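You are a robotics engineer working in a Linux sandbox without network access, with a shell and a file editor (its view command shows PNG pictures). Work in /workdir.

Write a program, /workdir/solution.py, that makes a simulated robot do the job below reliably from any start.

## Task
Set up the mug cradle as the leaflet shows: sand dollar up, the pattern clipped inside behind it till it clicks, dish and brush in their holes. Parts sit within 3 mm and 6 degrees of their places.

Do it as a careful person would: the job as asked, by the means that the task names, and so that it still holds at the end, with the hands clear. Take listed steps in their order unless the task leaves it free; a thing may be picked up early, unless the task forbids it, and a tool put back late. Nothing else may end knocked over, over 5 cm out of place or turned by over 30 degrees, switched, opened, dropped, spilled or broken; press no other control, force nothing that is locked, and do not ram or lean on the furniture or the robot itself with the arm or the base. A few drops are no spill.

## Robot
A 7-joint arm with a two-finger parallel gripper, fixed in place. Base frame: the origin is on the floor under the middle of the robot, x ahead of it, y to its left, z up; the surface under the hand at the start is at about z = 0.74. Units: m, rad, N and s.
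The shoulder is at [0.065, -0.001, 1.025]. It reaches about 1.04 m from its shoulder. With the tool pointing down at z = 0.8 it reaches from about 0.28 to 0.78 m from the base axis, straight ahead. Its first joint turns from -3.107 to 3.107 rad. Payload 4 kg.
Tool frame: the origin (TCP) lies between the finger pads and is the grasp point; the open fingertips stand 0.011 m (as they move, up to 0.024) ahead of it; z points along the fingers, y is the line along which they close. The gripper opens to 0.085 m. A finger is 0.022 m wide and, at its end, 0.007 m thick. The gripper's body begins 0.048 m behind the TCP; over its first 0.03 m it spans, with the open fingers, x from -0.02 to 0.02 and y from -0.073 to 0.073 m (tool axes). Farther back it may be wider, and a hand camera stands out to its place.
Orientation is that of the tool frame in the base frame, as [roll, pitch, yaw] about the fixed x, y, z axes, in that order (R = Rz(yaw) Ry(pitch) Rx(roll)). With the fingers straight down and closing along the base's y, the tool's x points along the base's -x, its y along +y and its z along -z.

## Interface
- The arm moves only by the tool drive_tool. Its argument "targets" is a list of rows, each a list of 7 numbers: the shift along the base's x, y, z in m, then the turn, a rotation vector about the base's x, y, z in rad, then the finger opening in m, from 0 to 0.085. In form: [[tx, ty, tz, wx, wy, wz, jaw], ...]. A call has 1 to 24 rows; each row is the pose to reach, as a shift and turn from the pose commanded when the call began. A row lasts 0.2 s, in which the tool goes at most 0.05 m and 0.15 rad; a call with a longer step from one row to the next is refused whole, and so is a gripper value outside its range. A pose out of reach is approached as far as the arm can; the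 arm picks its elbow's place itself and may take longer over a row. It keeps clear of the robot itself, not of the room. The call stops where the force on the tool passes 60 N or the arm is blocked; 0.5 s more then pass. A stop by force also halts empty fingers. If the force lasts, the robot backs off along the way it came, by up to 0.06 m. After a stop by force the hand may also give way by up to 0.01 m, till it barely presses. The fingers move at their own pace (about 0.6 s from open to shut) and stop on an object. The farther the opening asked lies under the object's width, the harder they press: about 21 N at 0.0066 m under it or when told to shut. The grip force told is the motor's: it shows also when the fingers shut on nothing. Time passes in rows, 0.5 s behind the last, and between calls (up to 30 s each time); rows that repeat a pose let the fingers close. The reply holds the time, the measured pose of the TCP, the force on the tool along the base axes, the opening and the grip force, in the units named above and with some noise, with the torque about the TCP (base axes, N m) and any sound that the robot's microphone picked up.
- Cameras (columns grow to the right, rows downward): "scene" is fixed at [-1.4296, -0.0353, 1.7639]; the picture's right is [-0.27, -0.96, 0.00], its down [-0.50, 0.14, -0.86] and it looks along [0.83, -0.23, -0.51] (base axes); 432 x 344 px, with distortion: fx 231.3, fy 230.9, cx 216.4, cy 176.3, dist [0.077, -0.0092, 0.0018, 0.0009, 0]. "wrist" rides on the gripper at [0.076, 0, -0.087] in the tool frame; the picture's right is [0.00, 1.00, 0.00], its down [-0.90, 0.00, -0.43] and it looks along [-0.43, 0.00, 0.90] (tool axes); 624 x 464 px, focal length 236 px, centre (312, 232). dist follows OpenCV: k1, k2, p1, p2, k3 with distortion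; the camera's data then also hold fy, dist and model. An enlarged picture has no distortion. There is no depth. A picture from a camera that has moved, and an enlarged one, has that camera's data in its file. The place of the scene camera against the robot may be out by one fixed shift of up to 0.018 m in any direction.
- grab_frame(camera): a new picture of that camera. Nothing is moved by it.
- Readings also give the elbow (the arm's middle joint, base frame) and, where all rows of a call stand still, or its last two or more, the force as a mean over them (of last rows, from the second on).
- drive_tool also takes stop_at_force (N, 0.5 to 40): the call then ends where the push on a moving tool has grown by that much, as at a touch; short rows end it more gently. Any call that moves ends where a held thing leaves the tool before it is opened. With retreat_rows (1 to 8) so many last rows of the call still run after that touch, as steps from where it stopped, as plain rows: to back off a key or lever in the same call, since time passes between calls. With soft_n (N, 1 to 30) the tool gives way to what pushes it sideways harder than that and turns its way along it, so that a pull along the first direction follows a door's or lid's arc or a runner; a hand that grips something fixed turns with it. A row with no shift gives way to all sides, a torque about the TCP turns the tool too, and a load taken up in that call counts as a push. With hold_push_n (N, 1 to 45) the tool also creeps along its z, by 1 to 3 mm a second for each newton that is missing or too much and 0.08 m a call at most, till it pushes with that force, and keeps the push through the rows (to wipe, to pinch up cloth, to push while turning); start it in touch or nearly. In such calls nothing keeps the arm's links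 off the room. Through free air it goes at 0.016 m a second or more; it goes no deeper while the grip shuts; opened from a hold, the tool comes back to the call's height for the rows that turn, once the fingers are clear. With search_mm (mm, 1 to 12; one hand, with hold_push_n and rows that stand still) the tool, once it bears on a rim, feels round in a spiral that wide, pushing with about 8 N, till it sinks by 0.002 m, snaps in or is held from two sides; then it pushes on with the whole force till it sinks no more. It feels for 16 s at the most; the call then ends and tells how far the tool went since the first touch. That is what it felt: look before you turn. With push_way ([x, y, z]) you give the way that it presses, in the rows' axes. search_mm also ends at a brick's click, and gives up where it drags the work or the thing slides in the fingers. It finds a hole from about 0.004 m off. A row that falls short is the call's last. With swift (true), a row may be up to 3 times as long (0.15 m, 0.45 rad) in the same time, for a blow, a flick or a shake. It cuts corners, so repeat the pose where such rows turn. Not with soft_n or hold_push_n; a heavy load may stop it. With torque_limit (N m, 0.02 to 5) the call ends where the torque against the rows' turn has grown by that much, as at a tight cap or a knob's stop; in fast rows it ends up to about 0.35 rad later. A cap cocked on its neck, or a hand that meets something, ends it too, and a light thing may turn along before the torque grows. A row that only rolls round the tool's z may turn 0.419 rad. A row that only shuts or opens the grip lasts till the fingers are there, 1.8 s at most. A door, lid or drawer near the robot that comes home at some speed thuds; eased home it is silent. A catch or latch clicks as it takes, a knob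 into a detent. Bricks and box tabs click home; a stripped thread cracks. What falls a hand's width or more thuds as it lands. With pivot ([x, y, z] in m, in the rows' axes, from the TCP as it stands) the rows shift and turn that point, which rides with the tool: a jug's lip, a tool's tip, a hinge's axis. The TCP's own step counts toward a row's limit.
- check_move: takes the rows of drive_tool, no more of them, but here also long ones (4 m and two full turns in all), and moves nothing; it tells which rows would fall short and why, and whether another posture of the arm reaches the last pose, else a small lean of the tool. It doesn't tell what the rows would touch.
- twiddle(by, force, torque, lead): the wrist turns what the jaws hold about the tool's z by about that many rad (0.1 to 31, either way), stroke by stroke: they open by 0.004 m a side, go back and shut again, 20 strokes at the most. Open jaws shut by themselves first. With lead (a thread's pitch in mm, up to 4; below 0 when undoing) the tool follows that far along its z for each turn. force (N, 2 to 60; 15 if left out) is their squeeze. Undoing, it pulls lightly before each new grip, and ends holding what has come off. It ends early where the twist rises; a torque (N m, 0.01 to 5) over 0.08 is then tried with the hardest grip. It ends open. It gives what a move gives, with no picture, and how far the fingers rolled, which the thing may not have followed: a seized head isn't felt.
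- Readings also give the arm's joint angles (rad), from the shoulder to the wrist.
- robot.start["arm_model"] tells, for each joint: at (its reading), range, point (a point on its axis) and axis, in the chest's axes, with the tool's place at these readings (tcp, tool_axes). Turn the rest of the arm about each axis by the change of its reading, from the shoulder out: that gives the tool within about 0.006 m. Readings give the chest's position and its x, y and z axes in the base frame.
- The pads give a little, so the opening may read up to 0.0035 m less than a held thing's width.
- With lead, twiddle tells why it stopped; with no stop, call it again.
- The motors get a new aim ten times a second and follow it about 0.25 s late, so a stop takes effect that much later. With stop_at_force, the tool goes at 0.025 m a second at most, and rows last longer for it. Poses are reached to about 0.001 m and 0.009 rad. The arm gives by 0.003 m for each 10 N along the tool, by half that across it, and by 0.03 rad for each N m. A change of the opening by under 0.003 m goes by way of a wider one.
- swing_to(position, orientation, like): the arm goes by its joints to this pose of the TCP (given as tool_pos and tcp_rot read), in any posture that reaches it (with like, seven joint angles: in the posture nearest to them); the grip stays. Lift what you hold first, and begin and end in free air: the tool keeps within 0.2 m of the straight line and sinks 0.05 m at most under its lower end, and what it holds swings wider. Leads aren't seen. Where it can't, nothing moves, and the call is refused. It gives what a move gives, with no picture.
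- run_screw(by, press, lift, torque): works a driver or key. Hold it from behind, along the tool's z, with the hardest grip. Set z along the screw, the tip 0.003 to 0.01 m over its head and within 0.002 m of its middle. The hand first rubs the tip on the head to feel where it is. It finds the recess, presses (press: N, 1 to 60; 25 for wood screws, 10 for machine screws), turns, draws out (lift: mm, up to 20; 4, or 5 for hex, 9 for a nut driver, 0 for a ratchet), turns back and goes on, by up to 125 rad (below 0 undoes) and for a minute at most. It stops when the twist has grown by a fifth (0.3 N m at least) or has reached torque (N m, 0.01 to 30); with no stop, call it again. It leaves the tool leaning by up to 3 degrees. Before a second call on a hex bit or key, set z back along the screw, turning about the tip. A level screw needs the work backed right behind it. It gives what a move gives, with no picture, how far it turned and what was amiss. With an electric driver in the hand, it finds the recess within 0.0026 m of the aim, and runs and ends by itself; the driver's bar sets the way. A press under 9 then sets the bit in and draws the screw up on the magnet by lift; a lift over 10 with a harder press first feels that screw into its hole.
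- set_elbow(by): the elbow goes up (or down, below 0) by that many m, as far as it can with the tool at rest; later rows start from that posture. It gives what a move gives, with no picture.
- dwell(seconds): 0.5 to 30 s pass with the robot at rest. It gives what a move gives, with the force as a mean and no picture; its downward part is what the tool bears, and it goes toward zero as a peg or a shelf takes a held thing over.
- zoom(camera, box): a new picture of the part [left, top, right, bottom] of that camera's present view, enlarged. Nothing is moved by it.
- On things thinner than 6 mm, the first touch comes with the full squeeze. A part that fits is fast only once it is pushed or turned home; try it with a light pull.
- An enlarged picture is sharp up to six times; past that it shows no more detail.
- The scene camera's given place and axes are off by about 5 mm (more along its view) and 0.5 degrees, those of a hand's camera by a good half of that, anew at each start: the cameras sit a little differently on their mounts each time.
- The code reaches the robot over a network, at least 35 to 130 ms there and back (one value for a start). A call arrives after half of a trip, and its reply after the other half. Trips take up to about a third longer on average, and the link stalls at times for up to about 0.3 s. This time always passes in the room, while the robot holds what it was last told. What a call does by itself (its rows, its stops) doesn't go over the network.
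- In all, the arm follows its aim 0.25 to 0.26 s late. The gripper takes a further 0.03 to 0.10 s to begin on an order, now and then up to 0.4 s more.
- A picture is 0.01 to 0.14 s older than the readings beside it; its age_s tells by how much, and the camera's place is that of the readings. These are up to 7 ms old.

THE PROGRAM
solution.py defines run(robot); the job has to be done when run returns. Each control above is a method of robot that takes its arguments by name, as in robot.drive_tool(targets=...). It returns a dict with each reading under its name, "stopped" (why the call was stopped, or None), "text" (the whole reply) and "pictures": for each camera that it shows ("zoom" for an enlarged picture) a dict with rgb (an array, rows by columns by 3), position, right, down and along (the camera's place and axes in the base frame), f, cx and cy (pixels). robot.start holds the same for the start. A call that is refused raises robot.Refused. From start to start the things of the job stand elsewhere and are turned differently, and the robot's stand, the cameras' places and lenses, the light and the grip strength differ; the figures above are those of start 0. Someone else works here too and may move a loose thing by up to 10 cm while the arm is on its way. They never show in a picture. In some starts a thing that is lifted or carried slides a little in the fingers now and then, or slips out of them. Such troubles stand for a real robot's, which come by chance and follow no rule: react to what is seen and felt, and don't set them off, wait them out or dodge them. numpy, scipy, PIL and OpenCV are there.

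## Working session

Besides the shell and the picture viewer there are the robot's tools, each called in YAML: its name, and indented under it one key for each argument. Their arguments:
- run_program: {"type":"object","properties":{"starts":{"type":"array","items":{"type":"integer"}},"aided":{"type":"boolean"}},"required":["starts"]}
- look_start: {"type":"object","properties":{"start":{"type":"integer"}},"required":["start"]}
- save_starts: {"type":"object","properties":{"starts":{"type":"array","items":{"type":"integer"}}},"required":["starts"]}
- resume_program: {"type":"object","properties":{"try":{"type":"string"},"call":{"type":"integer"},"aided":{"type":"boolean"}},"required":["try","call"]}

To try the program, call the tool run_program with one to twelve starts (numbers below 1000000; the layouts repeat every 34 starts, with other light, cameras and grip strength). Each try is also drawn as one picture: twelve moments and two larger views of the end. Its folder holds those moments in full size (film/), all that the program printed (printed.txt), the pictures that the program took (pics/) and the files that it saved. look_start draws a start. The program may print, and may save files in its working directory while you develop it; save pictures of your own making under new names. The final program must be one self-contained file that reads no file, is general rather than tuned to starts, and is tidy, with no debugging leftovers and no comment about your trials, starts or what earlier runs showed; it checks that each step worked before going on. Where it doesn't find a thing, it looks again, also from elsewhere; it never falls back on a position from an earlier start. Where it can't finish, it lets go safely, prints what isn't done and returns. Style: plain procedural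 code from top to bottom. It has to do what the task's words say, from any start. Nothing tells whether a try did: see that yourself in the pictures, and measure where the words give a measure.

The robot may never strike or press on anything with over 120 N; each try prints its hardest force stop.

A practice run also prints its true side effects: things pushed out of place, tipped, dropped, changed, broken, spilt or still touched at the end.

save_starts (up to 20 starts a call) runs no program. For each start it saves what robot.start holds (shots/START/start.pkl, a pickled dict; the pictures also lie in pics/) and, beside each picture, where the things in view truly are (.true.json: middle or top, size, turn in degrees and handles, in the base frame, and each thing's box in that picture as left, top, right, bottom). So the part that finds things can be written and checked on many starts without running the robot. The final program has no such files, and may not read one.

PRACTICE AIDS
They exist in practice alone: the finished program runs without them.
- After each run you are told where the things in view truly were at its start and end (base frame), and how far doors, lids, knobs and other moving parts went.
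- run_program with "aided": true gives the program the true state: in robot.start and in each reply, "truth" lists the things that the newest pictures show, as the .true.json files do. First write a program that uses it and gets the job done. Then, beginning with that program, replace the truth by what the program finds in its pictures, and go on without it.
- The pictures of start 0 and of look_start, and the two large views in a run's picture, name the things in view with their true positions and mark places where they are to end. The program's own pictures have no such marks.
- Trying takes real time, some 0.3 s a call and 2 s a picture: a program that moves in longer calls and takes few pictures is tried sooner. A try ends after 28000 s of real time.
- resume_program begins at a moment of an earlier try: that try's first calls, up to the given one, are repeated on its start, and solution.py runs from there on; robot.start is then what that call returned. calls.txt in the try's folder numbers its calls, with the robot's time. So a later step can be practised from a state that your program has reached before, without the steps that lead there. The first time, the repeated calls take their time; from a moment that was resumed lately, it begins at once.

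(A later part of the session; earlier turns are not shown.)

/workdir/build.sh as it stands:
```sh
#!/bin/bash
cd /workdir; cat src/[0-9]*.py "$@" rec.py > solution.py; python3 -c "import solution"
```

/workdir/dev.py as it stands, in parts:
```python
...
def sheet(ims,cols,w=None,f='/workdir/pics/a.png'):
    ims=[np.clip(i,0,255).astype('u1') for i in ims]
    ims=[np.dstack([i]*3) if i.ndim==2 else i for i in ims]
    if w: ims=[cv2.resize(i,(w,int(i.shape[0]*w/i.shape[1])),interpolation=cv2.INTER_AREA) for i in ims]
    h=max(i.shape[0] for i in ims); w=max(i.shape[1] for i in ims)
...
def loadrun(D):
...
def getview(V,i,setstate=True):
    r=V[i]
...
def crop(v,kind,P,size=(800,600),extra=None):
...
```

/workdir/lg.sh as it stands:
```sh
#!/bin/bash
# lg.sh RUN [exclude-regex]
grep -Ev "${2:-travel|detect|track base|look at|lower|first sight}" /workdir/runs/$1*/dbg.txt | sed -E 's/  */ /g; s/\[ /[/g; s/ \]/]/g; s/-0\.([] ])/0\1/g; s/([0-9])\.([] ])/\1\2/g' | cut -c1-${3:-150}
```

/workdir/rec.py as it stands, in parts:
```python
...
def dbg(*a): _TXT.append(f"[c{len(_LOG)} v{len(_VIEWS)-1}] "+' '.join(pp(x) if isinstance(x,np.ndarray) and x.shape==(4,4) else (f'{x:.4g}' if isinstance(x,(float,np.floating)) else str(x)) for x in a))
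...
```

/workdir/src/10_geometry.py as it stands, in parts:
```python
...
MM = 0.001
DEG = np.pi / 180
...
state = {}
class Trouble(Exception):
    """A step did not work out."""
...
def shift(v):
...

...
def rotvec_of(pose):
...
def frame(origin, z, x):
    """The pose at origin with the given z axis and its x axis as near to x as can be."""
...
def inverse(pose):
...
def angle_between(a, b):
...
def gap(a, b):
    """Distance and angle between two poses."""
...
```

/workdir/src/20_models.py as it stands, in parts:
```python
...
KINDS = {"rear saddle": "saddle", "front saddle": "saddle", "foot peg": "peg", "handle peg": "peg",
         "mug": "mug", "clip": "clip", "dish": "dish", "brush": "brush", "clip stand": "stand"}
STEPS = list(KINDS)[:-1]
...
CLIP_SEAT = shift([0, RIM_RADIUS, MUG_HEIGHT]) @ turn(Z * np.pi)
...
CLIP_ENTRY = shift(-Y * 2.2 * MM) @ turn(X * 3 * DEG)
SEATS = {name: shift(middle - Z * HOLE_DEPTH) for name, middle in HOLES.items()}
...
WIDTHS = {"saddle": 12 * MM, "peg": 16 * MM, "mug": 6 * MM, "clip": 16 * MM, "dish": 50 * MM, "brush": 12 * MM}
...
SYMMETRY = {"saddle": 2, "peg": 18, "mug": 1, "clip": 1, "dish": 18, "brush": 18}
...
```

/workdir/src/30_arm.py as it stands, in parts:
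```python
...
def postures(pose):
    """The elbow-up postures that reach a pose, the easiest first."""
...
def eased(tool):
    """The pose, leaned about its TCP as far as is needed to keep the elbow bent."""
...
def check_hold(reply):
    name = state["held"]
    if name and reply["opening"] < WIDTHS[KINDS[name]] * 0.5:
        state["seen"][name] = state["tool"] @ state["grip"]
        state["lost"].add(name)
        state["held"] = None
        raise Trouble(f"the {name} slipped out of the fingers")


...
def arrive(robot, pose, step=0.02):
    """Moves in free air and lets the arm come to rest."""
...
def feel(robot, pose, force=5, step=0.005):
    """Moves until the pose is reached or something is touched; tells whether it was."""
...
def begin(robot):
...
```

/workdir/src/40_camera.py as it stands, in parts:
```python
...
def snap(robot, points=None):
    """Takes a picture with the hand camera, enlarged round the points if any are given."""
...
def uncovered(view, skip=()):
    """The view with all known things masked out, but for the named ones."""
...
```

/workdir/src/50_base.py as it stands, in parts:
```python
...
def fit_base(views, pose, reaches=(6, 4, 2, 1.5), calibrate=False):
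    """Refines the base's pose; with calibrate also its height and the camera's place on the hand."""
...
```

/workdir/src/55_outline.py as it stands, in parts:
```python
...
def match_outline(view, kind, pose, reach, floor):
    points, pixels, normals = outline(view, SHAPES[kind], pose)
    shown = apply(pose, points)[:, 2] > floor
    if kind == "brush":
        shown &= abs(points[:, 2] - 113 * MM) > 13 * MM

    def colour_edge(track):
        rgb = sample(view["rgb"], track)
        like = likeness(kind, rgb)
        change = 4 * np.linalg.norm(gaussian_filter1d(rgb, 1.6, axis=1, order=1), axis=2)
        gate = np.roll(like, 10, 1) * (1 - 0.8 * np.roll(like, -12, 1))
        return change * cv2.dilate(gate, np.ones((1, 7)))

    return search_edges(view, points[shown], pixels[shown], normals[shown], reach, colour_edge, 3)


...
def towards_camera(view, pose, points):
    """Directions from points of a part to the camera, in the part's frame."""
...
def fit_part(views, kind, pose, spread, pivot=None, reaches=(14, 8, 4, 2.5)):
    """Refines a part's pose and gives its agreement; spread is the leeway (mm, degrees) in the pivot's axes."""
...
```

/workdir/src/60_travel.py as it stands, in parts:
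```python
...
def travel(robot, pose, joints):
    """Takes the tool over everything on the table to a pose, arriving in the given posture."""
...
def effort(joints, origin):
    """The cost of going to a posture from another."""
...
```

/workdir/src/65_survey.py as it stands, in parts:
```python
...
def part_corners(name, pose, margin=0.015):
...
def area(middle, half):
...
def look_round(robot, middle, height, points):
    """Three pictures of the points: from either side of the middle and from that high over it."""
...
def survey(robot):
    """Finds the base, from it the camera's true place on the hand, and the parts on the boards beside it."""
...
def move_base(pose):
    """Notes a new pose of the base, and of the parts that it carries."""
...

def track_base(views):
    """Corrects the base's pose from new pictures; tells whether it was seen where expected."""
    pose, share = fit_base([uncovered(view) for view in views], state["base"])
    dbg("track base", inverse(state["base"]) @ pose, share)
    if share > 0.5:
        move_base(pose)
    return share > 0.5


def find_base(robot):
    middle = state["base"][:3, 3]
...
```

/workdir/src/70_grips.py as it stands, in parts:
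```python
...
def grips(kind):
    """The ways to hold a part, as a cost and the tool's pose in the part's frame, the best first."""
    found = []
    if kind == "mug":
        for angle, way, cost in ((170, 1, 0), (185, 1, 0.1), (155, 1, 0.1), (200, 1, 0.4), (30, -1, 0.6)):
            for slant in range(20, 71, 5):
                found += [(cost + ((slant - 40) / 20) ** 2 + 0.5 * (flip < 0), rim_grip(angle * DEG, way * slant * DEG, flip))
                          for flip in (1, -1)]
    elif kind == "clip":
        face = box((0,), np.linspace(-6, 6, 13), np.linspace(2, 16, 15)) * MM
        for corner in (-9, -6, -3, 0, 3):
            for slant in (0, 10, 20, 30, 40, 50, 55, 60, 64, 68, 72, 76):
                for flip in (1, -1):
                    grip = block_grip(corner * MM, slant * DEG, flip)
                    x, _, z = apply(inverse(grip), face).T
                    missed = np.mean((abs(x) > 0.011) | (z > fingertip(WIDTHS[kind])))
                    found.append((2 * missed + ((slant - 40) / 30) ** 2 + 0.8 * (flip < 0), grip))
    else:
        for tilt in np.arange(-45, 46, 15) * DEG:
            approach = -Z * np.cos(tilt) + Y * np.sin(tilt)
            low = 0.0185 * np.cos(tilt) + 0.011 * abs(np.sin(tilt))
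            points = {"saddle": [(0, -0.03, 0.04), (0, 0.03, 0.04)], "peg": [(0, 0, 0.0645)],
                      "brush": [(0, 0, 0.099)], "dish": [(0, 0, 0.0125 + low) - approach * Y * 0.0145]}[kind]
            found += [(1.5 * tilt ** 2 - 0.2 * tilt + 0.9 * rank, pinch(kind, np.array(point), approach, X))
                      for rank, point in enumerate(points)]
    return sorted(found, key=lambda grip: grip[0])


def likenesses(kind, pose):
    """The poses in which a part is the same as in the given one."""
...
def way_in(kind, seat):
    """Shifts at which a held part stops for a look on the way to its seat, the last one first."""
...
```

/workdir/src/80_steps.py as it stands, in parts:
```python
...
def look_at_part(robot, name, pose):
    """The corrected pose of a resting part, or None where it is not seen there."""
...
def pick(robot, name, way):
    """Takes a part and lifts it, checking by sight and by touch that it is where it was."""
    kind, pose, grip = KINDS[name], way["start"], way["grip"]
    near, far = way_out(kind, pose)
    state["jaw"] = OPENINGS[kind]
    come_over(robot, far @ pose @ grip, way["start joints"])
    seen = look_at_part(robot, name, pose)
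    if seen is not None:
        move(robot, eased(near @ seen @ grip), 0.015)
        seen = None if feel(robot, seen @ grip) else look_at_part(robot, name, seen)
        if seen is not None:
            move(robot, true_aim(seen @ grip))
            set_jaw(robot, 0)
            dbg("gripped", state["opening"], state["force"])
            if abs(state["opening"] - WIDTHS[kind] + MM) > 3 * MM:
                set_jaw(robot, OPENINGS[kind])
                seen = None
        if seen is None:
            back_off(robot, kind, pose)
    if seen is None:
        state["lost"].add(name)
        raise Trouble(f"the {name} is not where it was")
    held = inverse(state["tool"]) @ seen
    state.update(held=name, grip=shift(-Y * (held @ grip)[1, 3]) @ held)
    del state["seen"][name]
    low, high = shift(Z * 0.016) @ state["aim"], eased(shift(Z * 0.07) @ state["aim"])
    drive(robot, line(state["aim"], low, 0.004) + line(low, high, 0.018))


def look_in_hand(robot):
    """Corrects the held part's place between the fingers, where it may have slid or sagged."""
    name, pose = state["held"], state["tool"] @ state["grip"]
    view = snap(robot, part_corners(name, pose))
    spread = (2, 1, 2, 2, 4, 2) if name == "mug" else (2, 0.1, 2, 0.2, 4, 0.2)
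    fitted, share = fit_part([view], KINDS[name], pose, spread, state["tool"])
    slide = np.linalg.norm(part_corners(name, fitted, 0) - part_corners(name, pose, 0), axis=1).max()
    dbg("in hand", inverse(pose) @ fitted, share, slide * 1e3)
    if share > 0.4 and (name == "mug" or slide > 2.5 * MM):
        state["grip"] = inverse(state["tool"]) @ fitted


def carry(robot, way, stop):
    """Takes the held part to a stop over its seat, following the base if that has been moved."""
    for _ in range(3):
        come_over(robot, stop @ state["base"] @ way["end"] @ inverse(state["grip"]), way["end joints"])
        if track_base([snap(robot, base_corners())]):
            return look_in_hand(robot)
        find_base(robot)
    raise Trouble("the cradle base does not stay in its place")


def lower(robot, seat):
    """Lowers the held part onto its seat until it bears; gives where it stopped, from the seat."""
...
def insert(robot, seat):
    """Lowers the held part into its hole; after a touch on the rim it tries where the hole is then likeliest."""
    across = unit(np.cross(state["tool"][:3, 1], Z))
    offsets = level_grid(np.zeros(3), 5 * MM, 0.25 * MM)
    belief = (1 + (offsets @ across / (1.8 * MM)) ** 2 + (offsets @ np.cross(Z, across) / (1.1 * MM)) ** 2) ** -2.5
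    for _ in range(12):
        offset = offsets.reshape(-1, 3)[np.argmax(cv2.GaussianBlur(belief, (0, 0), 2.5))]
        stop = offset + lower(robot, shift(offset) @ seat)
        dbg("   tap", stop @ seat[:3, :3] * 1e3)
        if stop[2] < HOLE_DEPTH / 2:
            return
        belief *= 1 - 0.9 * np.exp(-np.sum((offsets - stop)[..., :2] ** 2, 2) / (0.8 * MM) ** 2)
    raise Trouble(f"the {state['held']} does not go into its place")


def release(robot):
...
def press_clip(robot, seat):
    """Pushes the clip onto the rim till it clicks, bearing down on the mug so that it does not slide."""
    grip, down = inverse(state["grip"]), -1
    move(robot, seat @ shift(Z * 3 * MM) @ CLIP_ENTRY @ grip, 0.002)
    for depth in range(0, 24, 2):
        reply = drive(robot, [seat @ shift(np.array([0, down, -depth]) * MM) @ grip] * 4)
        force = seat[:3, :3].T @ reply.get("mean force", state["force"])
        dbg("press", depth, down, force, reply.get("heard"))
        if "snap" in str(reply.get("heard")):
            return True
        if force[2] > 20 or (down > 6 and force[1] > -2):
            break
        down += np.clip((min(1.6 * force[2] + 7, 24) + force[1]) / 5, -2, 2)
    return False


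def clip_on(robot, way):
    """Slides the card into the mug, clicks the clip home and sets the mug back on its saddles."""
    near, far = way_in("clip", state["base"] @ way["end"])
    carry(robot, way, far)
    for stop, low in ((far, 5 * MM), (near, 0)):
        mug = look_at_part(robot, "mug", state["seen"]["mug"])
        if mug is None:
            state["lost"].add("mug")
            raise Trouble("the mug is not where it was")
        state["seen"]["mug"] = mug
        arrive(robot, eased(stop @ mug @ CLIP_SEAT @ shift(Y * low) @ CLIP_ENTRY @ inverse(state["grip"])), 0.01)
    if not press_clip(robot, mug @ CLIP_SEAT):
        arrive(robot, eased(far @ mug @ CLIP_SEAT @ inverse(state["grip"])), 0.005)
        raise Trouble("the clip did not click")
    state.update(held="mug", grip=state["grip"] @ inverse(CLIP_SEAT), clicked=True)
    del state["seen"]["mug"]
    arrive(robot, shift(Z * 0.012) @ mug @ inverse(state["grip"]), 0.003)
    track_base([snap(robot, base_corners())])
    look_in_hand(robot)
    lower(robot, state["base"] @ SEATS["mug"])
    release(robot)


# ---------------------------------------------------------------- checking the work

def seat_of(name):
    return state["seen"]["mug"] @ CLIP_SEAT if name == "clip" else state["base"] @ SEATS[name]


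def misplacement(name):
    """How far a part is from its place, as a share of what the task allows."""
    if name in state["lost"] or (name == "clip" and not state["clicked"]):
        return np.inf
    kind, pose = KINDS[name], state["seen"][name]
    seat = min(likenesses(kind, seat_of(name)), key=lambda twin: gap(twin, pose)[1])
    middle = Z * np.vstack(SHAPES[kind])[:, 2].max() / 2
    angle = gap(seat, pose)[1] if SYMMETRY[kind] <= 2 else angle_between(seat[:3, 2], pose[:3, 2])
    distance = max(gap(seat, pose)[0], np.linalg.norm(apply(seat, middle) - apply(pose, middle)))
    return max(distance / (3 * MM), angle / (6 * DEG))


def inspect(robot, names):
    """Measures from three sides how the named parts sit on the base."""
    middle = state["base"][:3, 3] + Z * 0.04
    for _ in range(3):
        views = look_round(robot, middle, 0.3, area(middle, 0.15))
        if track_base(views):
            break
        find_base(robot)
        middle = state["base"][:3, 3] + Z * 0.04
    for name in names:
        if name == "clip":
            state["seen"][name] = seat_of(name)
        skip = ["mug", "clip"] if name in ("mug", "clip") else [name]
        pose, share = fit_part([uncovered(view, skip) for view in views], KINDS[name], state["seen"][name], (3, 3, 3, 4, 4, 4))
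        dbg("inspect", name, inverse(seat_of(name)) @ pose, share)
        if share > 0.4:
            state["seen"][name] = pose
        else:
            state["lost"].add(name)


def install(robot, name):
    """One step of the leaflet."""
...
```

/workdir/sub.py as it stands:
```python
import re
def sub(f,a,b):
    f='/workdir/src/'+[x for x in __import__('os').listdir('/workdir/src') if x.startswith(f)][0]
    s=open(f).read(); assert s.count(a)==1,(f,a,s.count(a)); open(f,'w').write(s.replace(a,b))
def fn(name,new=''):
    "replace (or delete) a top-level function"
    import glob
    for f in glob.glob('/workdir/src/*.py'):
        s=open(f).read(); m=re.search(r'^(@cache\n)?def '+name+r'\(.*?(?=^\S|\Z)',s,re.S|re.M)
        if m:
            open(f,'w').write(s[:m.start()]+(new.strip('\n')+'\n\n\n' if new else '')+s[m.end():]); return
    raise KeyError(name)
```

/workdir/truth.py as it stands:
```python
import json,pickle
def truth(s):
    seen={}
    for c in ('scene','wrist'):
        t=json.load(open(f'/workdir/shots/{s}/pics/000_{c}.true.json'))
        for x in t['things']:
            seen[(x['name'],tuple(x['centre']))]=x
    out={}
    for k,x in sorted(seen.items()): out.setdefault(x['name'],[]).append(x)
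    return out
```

View /workdir/pics/a.png

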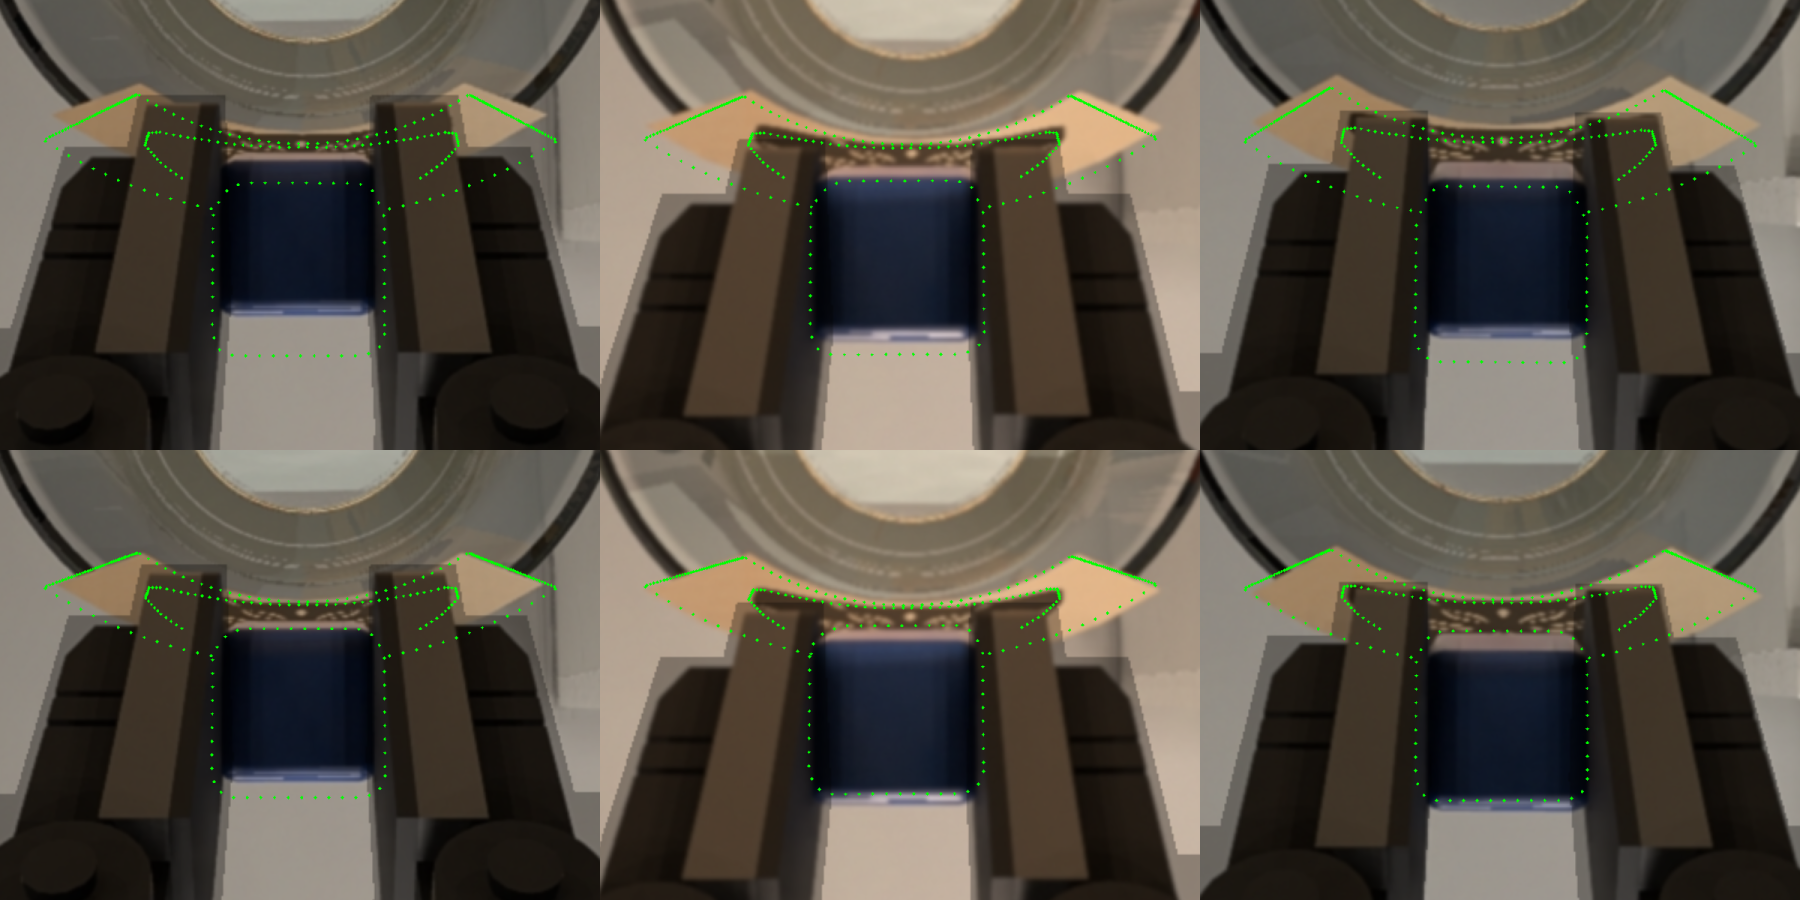

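```bash
cd /workdir && ./lg.sh 020_start2 "travel|detect|look at|lower|first sight|PLAN|tap" 130 | head -70; grep -n "left the tool" runs/020_start2/log.txt | cut -c1-400
```

```text
[c18 v10] base [443 81.9 760] [0 0 -92.7] 0.9848 [81.2 -1.3 -88.9] [-25.4 0 89.9]
[c25 v12] gripped 0.0118 [-0.2 0.2 -0.5]
[c28 v13] track base [-0.1 0.3 0] [0 0 0] 0.9575
[c29 v14] in hand [0.6 -1.5 -2.9] [-3.1 -0.2 -0.4] 0.9 6.721
[c31 v15] track base [0.2 0 0] [0 0 0] 0.8671
[c32 v16] in hand [0.2 1.1 -1] [1.1 -0.2 0] 0.8563 2.474
[c46 v19] gripped 0.012 [0 0.8 0.3]
[c47 v19] ! ['heard: thud', 'stopped in row 13: the held thing left the tool; the commanded pose is now the measured one']
[c48 v19] TROUBLE the front saddle slipped out of the fingers
[c62 v24] gripped 0.0119 [-0.7 -0.8 -0.5]
[c65 v25] track base [0.3 0.1 0] [0 0 0] 0.9745
[c66 v26] in hand [0.5 0.4 0.1] [0.2 -0.3 -0.2] 0.8563 0.8277
[c68 v27] track base [0 0.2 0] [0 0 0] 0.9286
[c69 v28] in hand [0.4 0.4 1] [-0.5 -0.2 -0.2] 0.7289 1.759
[c89 v31] gripped 0.0159 [-0.6 0.9 0.2]
[c92 v32] track base [-0.1 -0.3 0] [0 0 0] 0.9949
[c93 v33] in hand [0.4 -1 0] [-0.2 -0.2 0] 0.9831 1.07
[c95 v34] track base [-0.2 -0.3 0] [0 0 0.1] 0.8987
[c96 v35] in hand [0.4 -0.7 0.2] [-0.2 -0.2 0] 0.9831 0.8666
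[c113 v38] gripped 0.0157 [-0.2 0.5 -0.5]
[c116 v39] track base [0.1 0.4 0] [0 0 -0.1] 0.992
[c117 v40] in hand [0.2 0.9 1.2] [-0.4 -0.1 0] 0.7541 1.976
[c119 v41] track base [-0.2 -0.1 0] [0 0 0] 0.9286
[c120 v42] in hand [0.2 0.6 0.2] [0 -0.1 0] 0.8548 0.6887
[c144 v48] gripped 0.0058 [-0.6 2.2 -0.6]
[c148 v49] track base [0.1 -0.9 0] [0 0 -0.1] 0.9773
[c149 v50] in hand [-1 0.3 -0.2] [1 -1 -1.2] 0.9701 4.972
[c151 v51] track base [1.1 -0.1 0] [0 0 -0.1] 0.9024
[c152 v52] in hand [0.3 -0.2 0.1] [-0.4 -0.5 0.1] 0.8657 1.362
[c165 v55] track base [-1.1 0.6 0] [0 0 0.2] 0.9373
[c165 v55] inspect rear saddle [-0.4 0 -0.4] [0.1 -0.2 0.4] 0.9459
[c165 v55] inspect front saddle [-0.1 0 0.4] [-0.2 0.1 -0.3] 1
[c165 v55] inspect foot peg [-0.4 0.6 -0.2] [0.3 -0.3 -0.2] 0.9506
[c165 v55] inspect handle peg [-2 1.7 0.1] [0.5 0.3 -1] 0.9355
[c165 v55] inspect mug [0.1 -0.3 1.1] [0.5 0.2 0.1] 1
[c178 v60] gripped 0.0161 [-0.3 -0.1 -0.6]
[c182 v61] track base [0.4 -0.3 0] [0 0 -0.2] 0.9505
[c183 v62] in hand [0 3.8 -0.1] [2.6 0 0] 0.3176 6.544
[c189 v64] press 0 -1 [-0.13 -2.01 1.29] None
[c190 v64] press 2 0.4115 [-0.16 -4.34 3.5] None
[c191 v64] press 4 2.063 [-0.17 -6.81 3.7] None
[c192 v64] press 6 3.286 [-0.34 -9.22 4.98] None
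[c193 v64] press 8 4.437 [0.61 -11.58 6.72] None
[c194 v64] press 10 5.672 [0.55 -15.92 8.76] None
[c194 v64] ! ['heard: snap']
[c195 v64] press 12 6.691 [1.61 -19.41 10.94] snap
[c197 v65] track base [-6.9 0 0] [0 0 0.1] 0.9189
[c198 v66] in hand [-1.9 -1.2 -1.4] [0.4 0.4 -0.8] 0.934 4.394
[c210 v69] track base [6.7 0.2 0] [0 0 0] 0.9127
[c210 v69] inspect rear saddle [-0.3 0.6 -0.8] [0.1 -0.3 0.2] 0.9655
[c210 v69] inspect front saddle [-0.5 -0.7 1.5] [-0.2 -0.6 -0.7] 1
[c210 v69] inspect foot peg [-0.6 -0.1 0.1] [0 -4.1 -0.4] 0.771
[c210 v69] inspect handle peg [-4.1 2.2 1.7] [1.5 2.9 -0.4] 0.9583
[c210 v69] inspect mug [-0.1 0.3 -8.3] [0.2 -0.3 -0.3] 0.9676
[c210 v69] inspect clip [-0.1 0.5 0.5] [1.7 0.5 0.6] 0.7091
[c217 v71] gripped 0.0502 [0 -1 0.5]
[c220 v72] track base [0.3 0.1 0] [0 0 0.1] 1
[c221 v73] in hand [0.3 0.9 0.7] [-0.2 -0.2 0.1] 0.8696 1.312
[c223 v74] track base [0.1 -0.3 0] [0 0 0] 1
[c224 v75] in hand [0.3 0.4 0.4] [-0.3 -0.1 0.1] 0.8913 0.8091
[c242 v78] gripped 0.0116 [0.1 -0.8 -0.7]
[c245 v79] track base [-0.2 0.4 0] [0 0 0] 1
[c246 v80] in hand [0.5 -0.9 -1.1] [-0.2 -0.2 0] 0.9104 1.477
[c248 v81] track base [0.1 -0.2 0] [0 0 0] 1
[c249 v82] in hand [0.6 -0.6 -1.1] [0 -0.3 0] 0.8955 1.432
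[c261 v85] track base [-0.5 -0.1 0] [0 0 -0.1] 0.9043
[c261 v85] inspect rear saddle [-0.2 0.4 -0.8] [-0.1 -0.4 0] 1
[c261 v85] inspect front saddle [-0.6 -0.5 0.6] [-0.1 -0.3 -0.6] 0.9884
[c261 v85] inspect foot peg [-0.9 -1.1 -0.7] [0.2 -4.2 -0.8] 0.8696
[c261 v85] inspect handle peg [-6.2 3.5 3] [2.6 4.7 0.3] 0.9084
48:48 drive 21  t72.8 p[0.4757, 0.2261, 0.9514] F[1.6, -1.5, 0.8] M[0.22, 0.12, -0.08] o0.0 g22.4 q[ 0.4  0.6 -0.1  1.3 -0.1  1.4 -0.5] stopped in row 13: the held thing left the tool; the commanded pose is now the measured one ['heard: thud', 'stopped in row 13: the held thing left the tool; the commanded pose is now the measured one'] carry/come_over/travel/drive
```

```bash
cd /workdir && ./lg.sh 020_start3 "travel|detect|look at|lower|first sight|PLAN|tap|track" 130 | tail -32
```

```text
[c17 v10] base [347.3 403.7 760] [0 0 -50.6] 0.9979 [76.7 1.2 -87.3] [-25.5 0 90.1]
[c24 v12] gripped 0.0118 [0.2 0.4 -0.1]
[c28 v14] in hand [0 0.2 -0.2] [0.4 -0.1 0] 0.8521 0.7107
[c31 v16] in hand [0 0.2 0.2] [0.1 0 0] 0.8802 0.3337
[c50 v19] gripped 0.0119 [0.3 -0.1 0.7]
[c56 v21] in hand [-0.2 -2.8 -8.8] [-4 0 0.2] 0.7688 13.31
[c59 v23] in hand [0 1.7 -2.8] [2.6 0 0] 0.7374 5.774
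[c73 v26] gripped 0.0161 [0.3 -0.3 -0.6]
[c77 v28] in hand [-0.2 -0.3 -0.6] [-0.3 0.2 0] 0.5893 0.7374
[c80 v30] in hand [-0.3 0 0.1] [0.2 0.2 0] 0.6364 0.3066
[c94 v33] gripped 0.016 [0.1 0.4 -0.6]
[c98 v35] in hand [-0.2 -1 -0.2] [-0.4 0.1 0] 0.9298 1.047
[c101 v37] in hand [-0.4 -0.5 0] [-0.2 0.2 0] 1 0.6577
[c121 v43] gripped 0.006 [-1.1 1.3 -0.2]
[c126 v45] in hand [-1.2 -4.4 -0.4] [-1.5 -0.6 -1.4] 0.9394 7.336
[c129 v47] in hand [0.5 0 -0.2] [-0.1 -0.5 0] 0.8788 0.869
[c141 v50] inspect rear saddle [0.4 -0.6 -0.2] [-0.3 -0.1 -0.2] 0.9767
[c141 v50] inspect front saddle [0.6 -0.1 -0.7] [-0.3 -0.6 -0.1] 1
[c141 v50] inspect foot peg [0.2 -0.1 -0.8] [0.9 -0.3 -19.7] 0.9737
[c141 v50] inspect handle peg [-2 1.8 1.2] [0.7 0.8 0.3] 0.9
[c141 v50] inspect mug [0.3 -0.2 -0.1] [0.4 0.1 0.4] 1
[c154 v55] gripped 0.0164 [0 -0.1 0.2]
[c159 v57] in hand [0 4.6 -2.3] [5.5 0 0] 0.8125 10.99
[c165 v59] press 0 -1 [0.17 3.18 -0.2] None
[c166 v59] press 2 0.9704 [0.02 2.31 -0.28] None
[c167 v59] press 4 2.743 [0.4 0.14 0.06] None
[c168 v59] press 6 4.189 [-0.02 0.22 -0.26] None
[c169 v59] press 8 5.551 [0.15 0.01 0.07] None
[c170 v59] press 10 6.975 [-0.17 -0.15 -0.02] None
[c171 v59] TROUBLE the clip did not click
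```

```bash
cd /workdir && cat > t3.py <<'E'
from dev import *
ims=[]
for s,h in ((3,21),(3,23),(2,14),(2,16),(3,14),(2,26),(2,40),(3,28),(2,73),(2,80)):
    V=loadrun(f'020_start{s}')
    v=getview(V,h); k=KINDS[state['held']]
    if h in(23,16): getview(V,h-2)
    P=v['tool']@state['grip']; out=[]
    for d in (0,4,8,12,16):
        Q=shift(-Z*d*MM)@P
        F,sh=fit_part([v],k,Q,(1.5,0.1,3,0.2,2,0.2),v['tool'])
        D=inverse(P)@F; out.append(f"{D[1,3]*1e3:5.1f} {D[2,3]*1e3:5.1f} {rotvec_of(D)[0]/DEG:4.1f} {sh:.2f}")
        if d==0: ims.append(crop(v,k,F))
    print(s,h,k,' | '.join(out))
sheet(ims,5,380)
E
python3 t3.py
```

```text
3 21 saddle  -1.6 -11.9 -1.1 0.83 |  -0.6 -12.2 -0.4 0.86 |  -0.6 -12.2 -0.4 0.84 |  -0.6 -12.6 -0.1 0.88 |  -0.6 -13.2  0.3 0.85
3 23 saddle  -1.3 -11.8 -1.2 0.75 |  -1.1 -12.5 -0.6 0.77 |  -1.1 -12.5 -0.6 0.77 |  -1.0 -12.5 -0.6 0.79 |  -1.1 -12.6 -0.6 0.79
2 14 saddle  -1.5  -3.0 -3.1 0.90 |  -1.4  -3.3 -3.0 0.91 |  -0.9  -4.2 -2.1 0.89 |  -0.8  -4.2 -2.1 0.88 |  -1.0  -4.3 -2.1 0.86
2 16 saddle  -0.4  -4.0 -2.0 0.86 |  -0.4  -4.0 -2.0 0.86 |  -0.4  -4.0 -2.0 0.85 |  -0.4  -4.5 -1.7 0.83 |  -0.3  -4.6 -1.6 0.82
3 14 saddle   0.2  -0.2  0.4 0.85 |   0.3  -0.3  0.5 0.85 |   0.3  -0.6  0.7 0.84 |   2.9  -2.3  3.0 0.68 |   2.9  -2.3  2.9 0.67
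2 26 saddle   0.4   0.2  0.1 0.86 |   0.4  -0.0  0.2 0.87 |   0.5  -0.2  0.4 0.89 |   5.5  -3.9  4.8 0.57 |   5.5  -4.2  4.9 0.53
2 40 peg   0.8   1.1 -0.3 0.72 |   0.5   0.4 -0.0 0.66 |  -1.5  -3.9 -0.9 0.51 |  -6.4 -14.1 -4.2 0.57 |   4.6 -14.0  2.2 0.42
3 28 peg  -0.2  -0.4 -0.2 0.54 |  -0.9  -3.4 -0.5 0.58 |  -1.5  -6.1 -0.8 0.60 |  -2.0  -9.3 -1.1 0.65 |  -2.7 -12.4 -1.4 0.66
2 73 dish   0.9   0.7 -0.2 0.87 |   0.5   0.5 -0.3 0.90 |  -0.6 -10.5 -0.4 0.06 |   0.4 -10.2 -0.1 0.04 |   0.2 -19.1  0.8 0.10
2 80 brush  -1.3  -2.2 -0.5 0.92 |  -2.1  -4.2 -0.7 0.90 |  -2.8  -6.0 -0.9 0.82 |  -4.1  -9.6 -1.6 0.80 |  -6.1 -14.7 -2.7 0.84
```

View /workdir/pics/a.png

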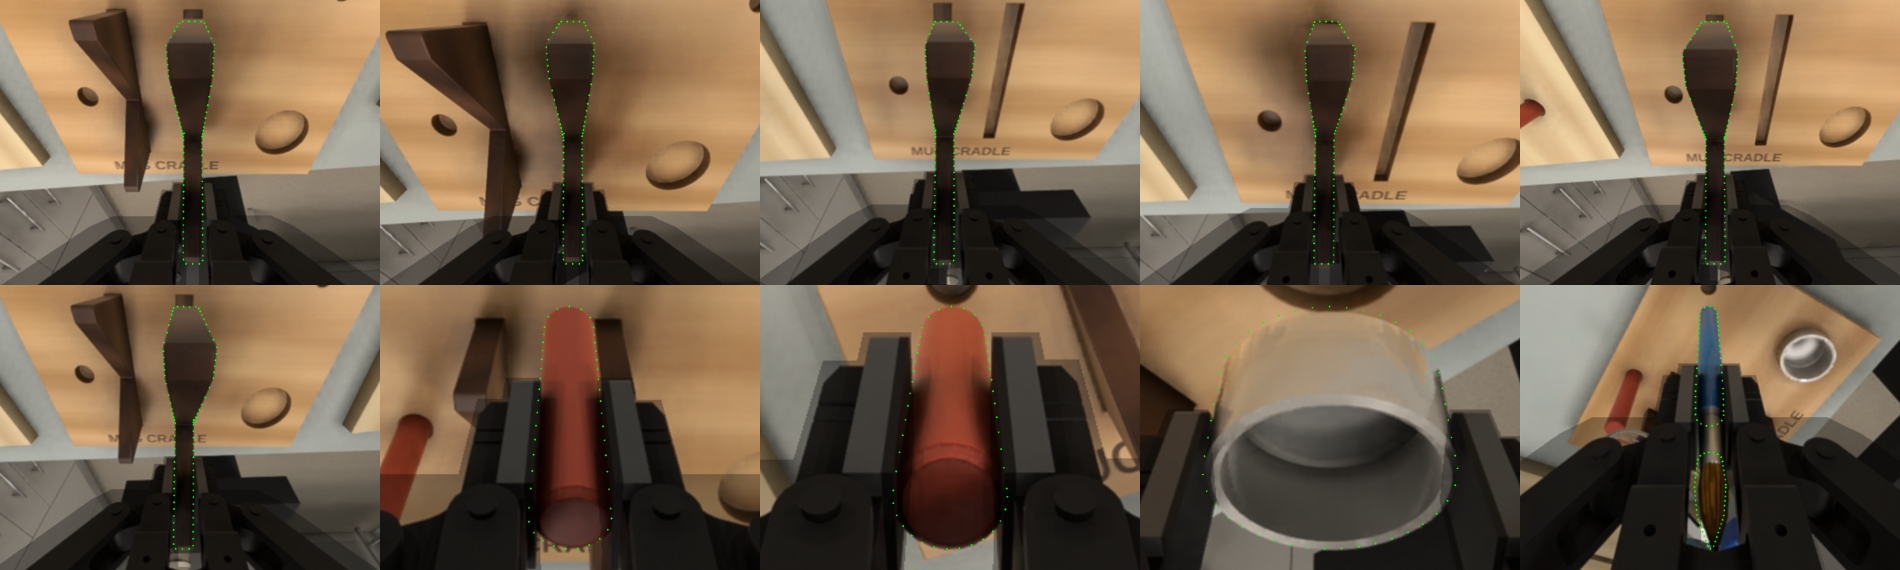

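```bash
cd /workdir && cat > e.py <<'E'
from sub import *
sub('55','''        shown &= abs(points[:, 2] - 113 * MM) > 13 * MM
''','''        shown &= abs(points[:, 2] - 113 * MM) > 13 * MM
    if kind == "clip":
        shown &= (points[:, 2] > 12 * MM) | (towards_camera(view, pose, points)[:, 2] < 0.93)
''')
sub('30','''    if name and reply["opening"] < WIDTHS[KINDS[name]] * 0.5:
        state["seen"][name] = state["tool"] @ state["grip"]
        state["lost"].add(name)
        state["held"] = None
''','''    if name and (reply["opening"] < WIDTHS[KINDS[name]] * 0.5 or "left the tool" in reply["text"]):
        state["seen"][name] = state["tool"] @ state["grip"]
        state["lost"].add(name)
        state.update(held=None, aim=state["tool"] if reply["stopped"] else state["aim"])
''')
sub('70','1.5 * tilt ** 2 - 0.2 * tilt + 0.9 * rank','1.5 * tilt ** 2 + (0.6 if kind == "peg" else -0.2) * tilt + 0.9 * rank')
fn('track_base','''
def track_base(views):
    """Tells whether the base is seen where expected; pictures from well above also correct its pose."""
    steep = max(towards_camera(view, state["base"], np.zeros(3))[2] for view in views) > 0.75
    pose, share = fit_base([uncovered(view) for view in views], state["base"], (6, 4, 2, 1.5) if steep else (2, 1.5))
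    dbg("track base", steep, inverse(state["base"]) @ pose, share)
    if steep and share > 0.5:
        move_base(pose)
    return share > 0.5
''')
fn('look_in_hand','''
def look_in_hand(robot):
    """Corrects the held part's place between the fingers, where it may have slid or sagged."""
    name, tool = state["held"], state["tool"]
    kind, pose = KINDS[name], tool @ state["grip"]
    view = snap(robot, part_corners(name, pose, 0.02))
    pivot = frame(tool[:3, 3], Z - tool[:3, 1] * tool[2, 1], np.cross(tool[:3, 1], Z))
    spread = {"mug": (3, 1, 3, 2, 4, 2), "clip": (4, 0.3, 4, 0.3, 3, 0.3)}.get(kind, (1, 0.1, 4, 0.2, 2, 0.2))
    fits = [fit_part([view], kind, shift(-Z * drop) @ pose, spread, tool if kind == "mug" else pivot)
            for drop in (0, 6 * MM, 12 * MM)]
    fitted, share = max(fits, key=lambda fit: fit[1] - 15 * gap(fit[0], pose)[0])
    slide = np.linalg.norm(part_corners(name, fitted, 0) - part_corners(name, pose, 0), axis=1).max()
    dbg("in hand", inverse(pose) @ fitted, share, slide * 1e3)
    if share > 0.4 and (kind in ("mug", "clip") or slide > 2.5 * MM):
        state["grip"] = inverse(tool) @ fitted
''')
sub('80','''        if force[2] > 20 or (down > 6 and force[1] > -2):
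            break
''','''        if force[2] > 20 or (down > 7 and force[1] > -2):
            break
''')
fn('clip_on','''
def clip_on(robot, way):
    """Slides the card into the mug, clicks the clip home and sets the mug back on its saddles."""
    near, far = way_in("clip", state["base"] @ way["end"])
    carry(robot, way, far)
    for _ in range(3):
        for stop, low in ((far, 5 * MM), (near, 0)):
            mug = look_at_part(robot, "mug", state["seen"]["mug"])
            if mug is None:
                state["lost"].add("mug")
                raise Trouble("the mug is not where it was")
            state["seen"]["mug"] = mug
            arrive(robot, eased(stop @ mug @ CLIP_SEAT @ shift(Y * low) @ CLIP_ENTRY @ inverse(state["grip"])), 0.01)
        look_in_hand(robot)
        if press_clip(robot, mug @ CLIP_SEAT):
            break
        arrive(robot, near @ mug @ CLIP_SEAT @ CLIP_ENTRY @ inverse(state["grip"]), 0.003)
        arrive(robot, eased(far @ mug @ CLIP_SEAT @ inverse(state["grip"])), 0.008)
        look_in_hand(robot)
    else:
        raise Trouble("the clip does not click")
    state.update(held="mug", grip=state["grip"] @ inverse(CLIP_SEAT), clicked=True, origin=mug)
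    del state["seen"]["mug"]
    arrive(robot, shift(Z * 0.012) @ mug @ inverse(state["grip"]), 0.003)
    look_in_hand(robot)
    lower(robot, state["base"] @ SEATS["mug"])
    release(robot)
''')
fn('misplacement','''
def in_place(name):
    """Whether a part was last seen in its place; one that is down in its hole cannot be far off."""
    if name in state["lost"] or name not in state["seen"] or (name == "clip" and not state["clicked"]):
        return False
    kind, pose = KINDS[name], state["seen"][name]
    seat = min(likenesses(kind, seat_of(name)), key=lambda twin: gap(twin, pose)[1])
    distance, angle = gap(seat, pose)
    if kind == "mug":
        return distance < 2.2 * MM and angle < 4 * DEG
    return distance < 4 * MM and (angle if SYMMETRY[kind] <= 2 else angle_between(seat[:3, 2], pose[:3, 2])) < 6 * DEG
''')
fn('inspect','''
def inspect(robot, names):
    """Measures from three sides how the named parts sit on the base."""
    for _ in range(3):
        middle = state["base"][:3, 3] + Z * 0.04
        views = look_round(robot, middle, 0.3, area(middle, 0.15))
        if track_base(views):
            break
        find_base(robot)
    for name in names:
        skip = ["mug", "clip"] if name in ("mug", "clip") else [name]
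        guess, spread = (state["seen"][name], (3, 3, 3, 4, 4, 4)) if name == "mug" else (seat_of(name), (0.5, 0.5, 1, 1, 1, 1))
        pose, share = fit_part([uncovered(view, skip) for view in views], KINDS[name], guess, spread)
        dbg("inspect", name, inverse(seat_of(name)) @ pose, share)
        if share > 0.45:
            state["seen"][name] = pose
            state["lost"].discard(name)
        else:
            state["lost"].add(name)
''')
sub('80','state.update(held=name, grip=shift(-Y * (held @ grip)[1, 3]) @ held)','state.update(held=name, grip=shift(-Y * (held @ grip)[1, 3]) @ held, origin=seen)')
sub('80','''    for _ in range(12):
        offset = offsets''','''    for attempt in range(14):
        if attempt % 5 == 4:
            look_in_hand(robot)
        offset = offsets''')
sub('80','''            return
        belief *= 1 - 0.9 * np.exp(-np.sum((offsets - stop)[..., :2] ** 2, 2) / (0.8 * MM) ** 2)
    raise Trouble(f"the {state['held']} does not go into its place")
''','''            break
        belief *= 1 - 0.9 * np.exp(-np.sum((offsets - stop)[..., :2] ** 2, 2) / (0.8 * MM) ** 2)
''')
fn('run','''
def put_back(robot):
    """Sets the held part down where it was taken from."""
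    tool = eased(shift(Z * 0.08) @ state["origin"] @ inverse(state["grip"]))
    travel(robot, tool, min(postures(tool), key=lambda joints: effort(joints, state["joints"])))
    look_in_hand(robot)
    feel(robot, shift(-Z * 0.005) @ state["origin"] @ inverse(state["grip"]), 3, 0.003)
    release(robot)


def run(robot):
    begin(robot)
    survey(robot)
    tries = dict.fromkeys(STEPS, 0)
    while True:
        name = next((name for name in STEPS if not in_place(name)), None)
        if name is None or tries[name] == 3:
            break
        tries[name] += 1
        try:
            install(robot, name)
        except Trouble as trouble:
            dbg("TROUBLE", trouble)
            if state["held"]:
                put_back(robot)
            if "nowhere" in str(trouble):
                break
    print("not done:", [name for name in STEPS if not in_place(name)])
''')
E
python3 e.py; ./build.sh
```

```text
(no output)
```

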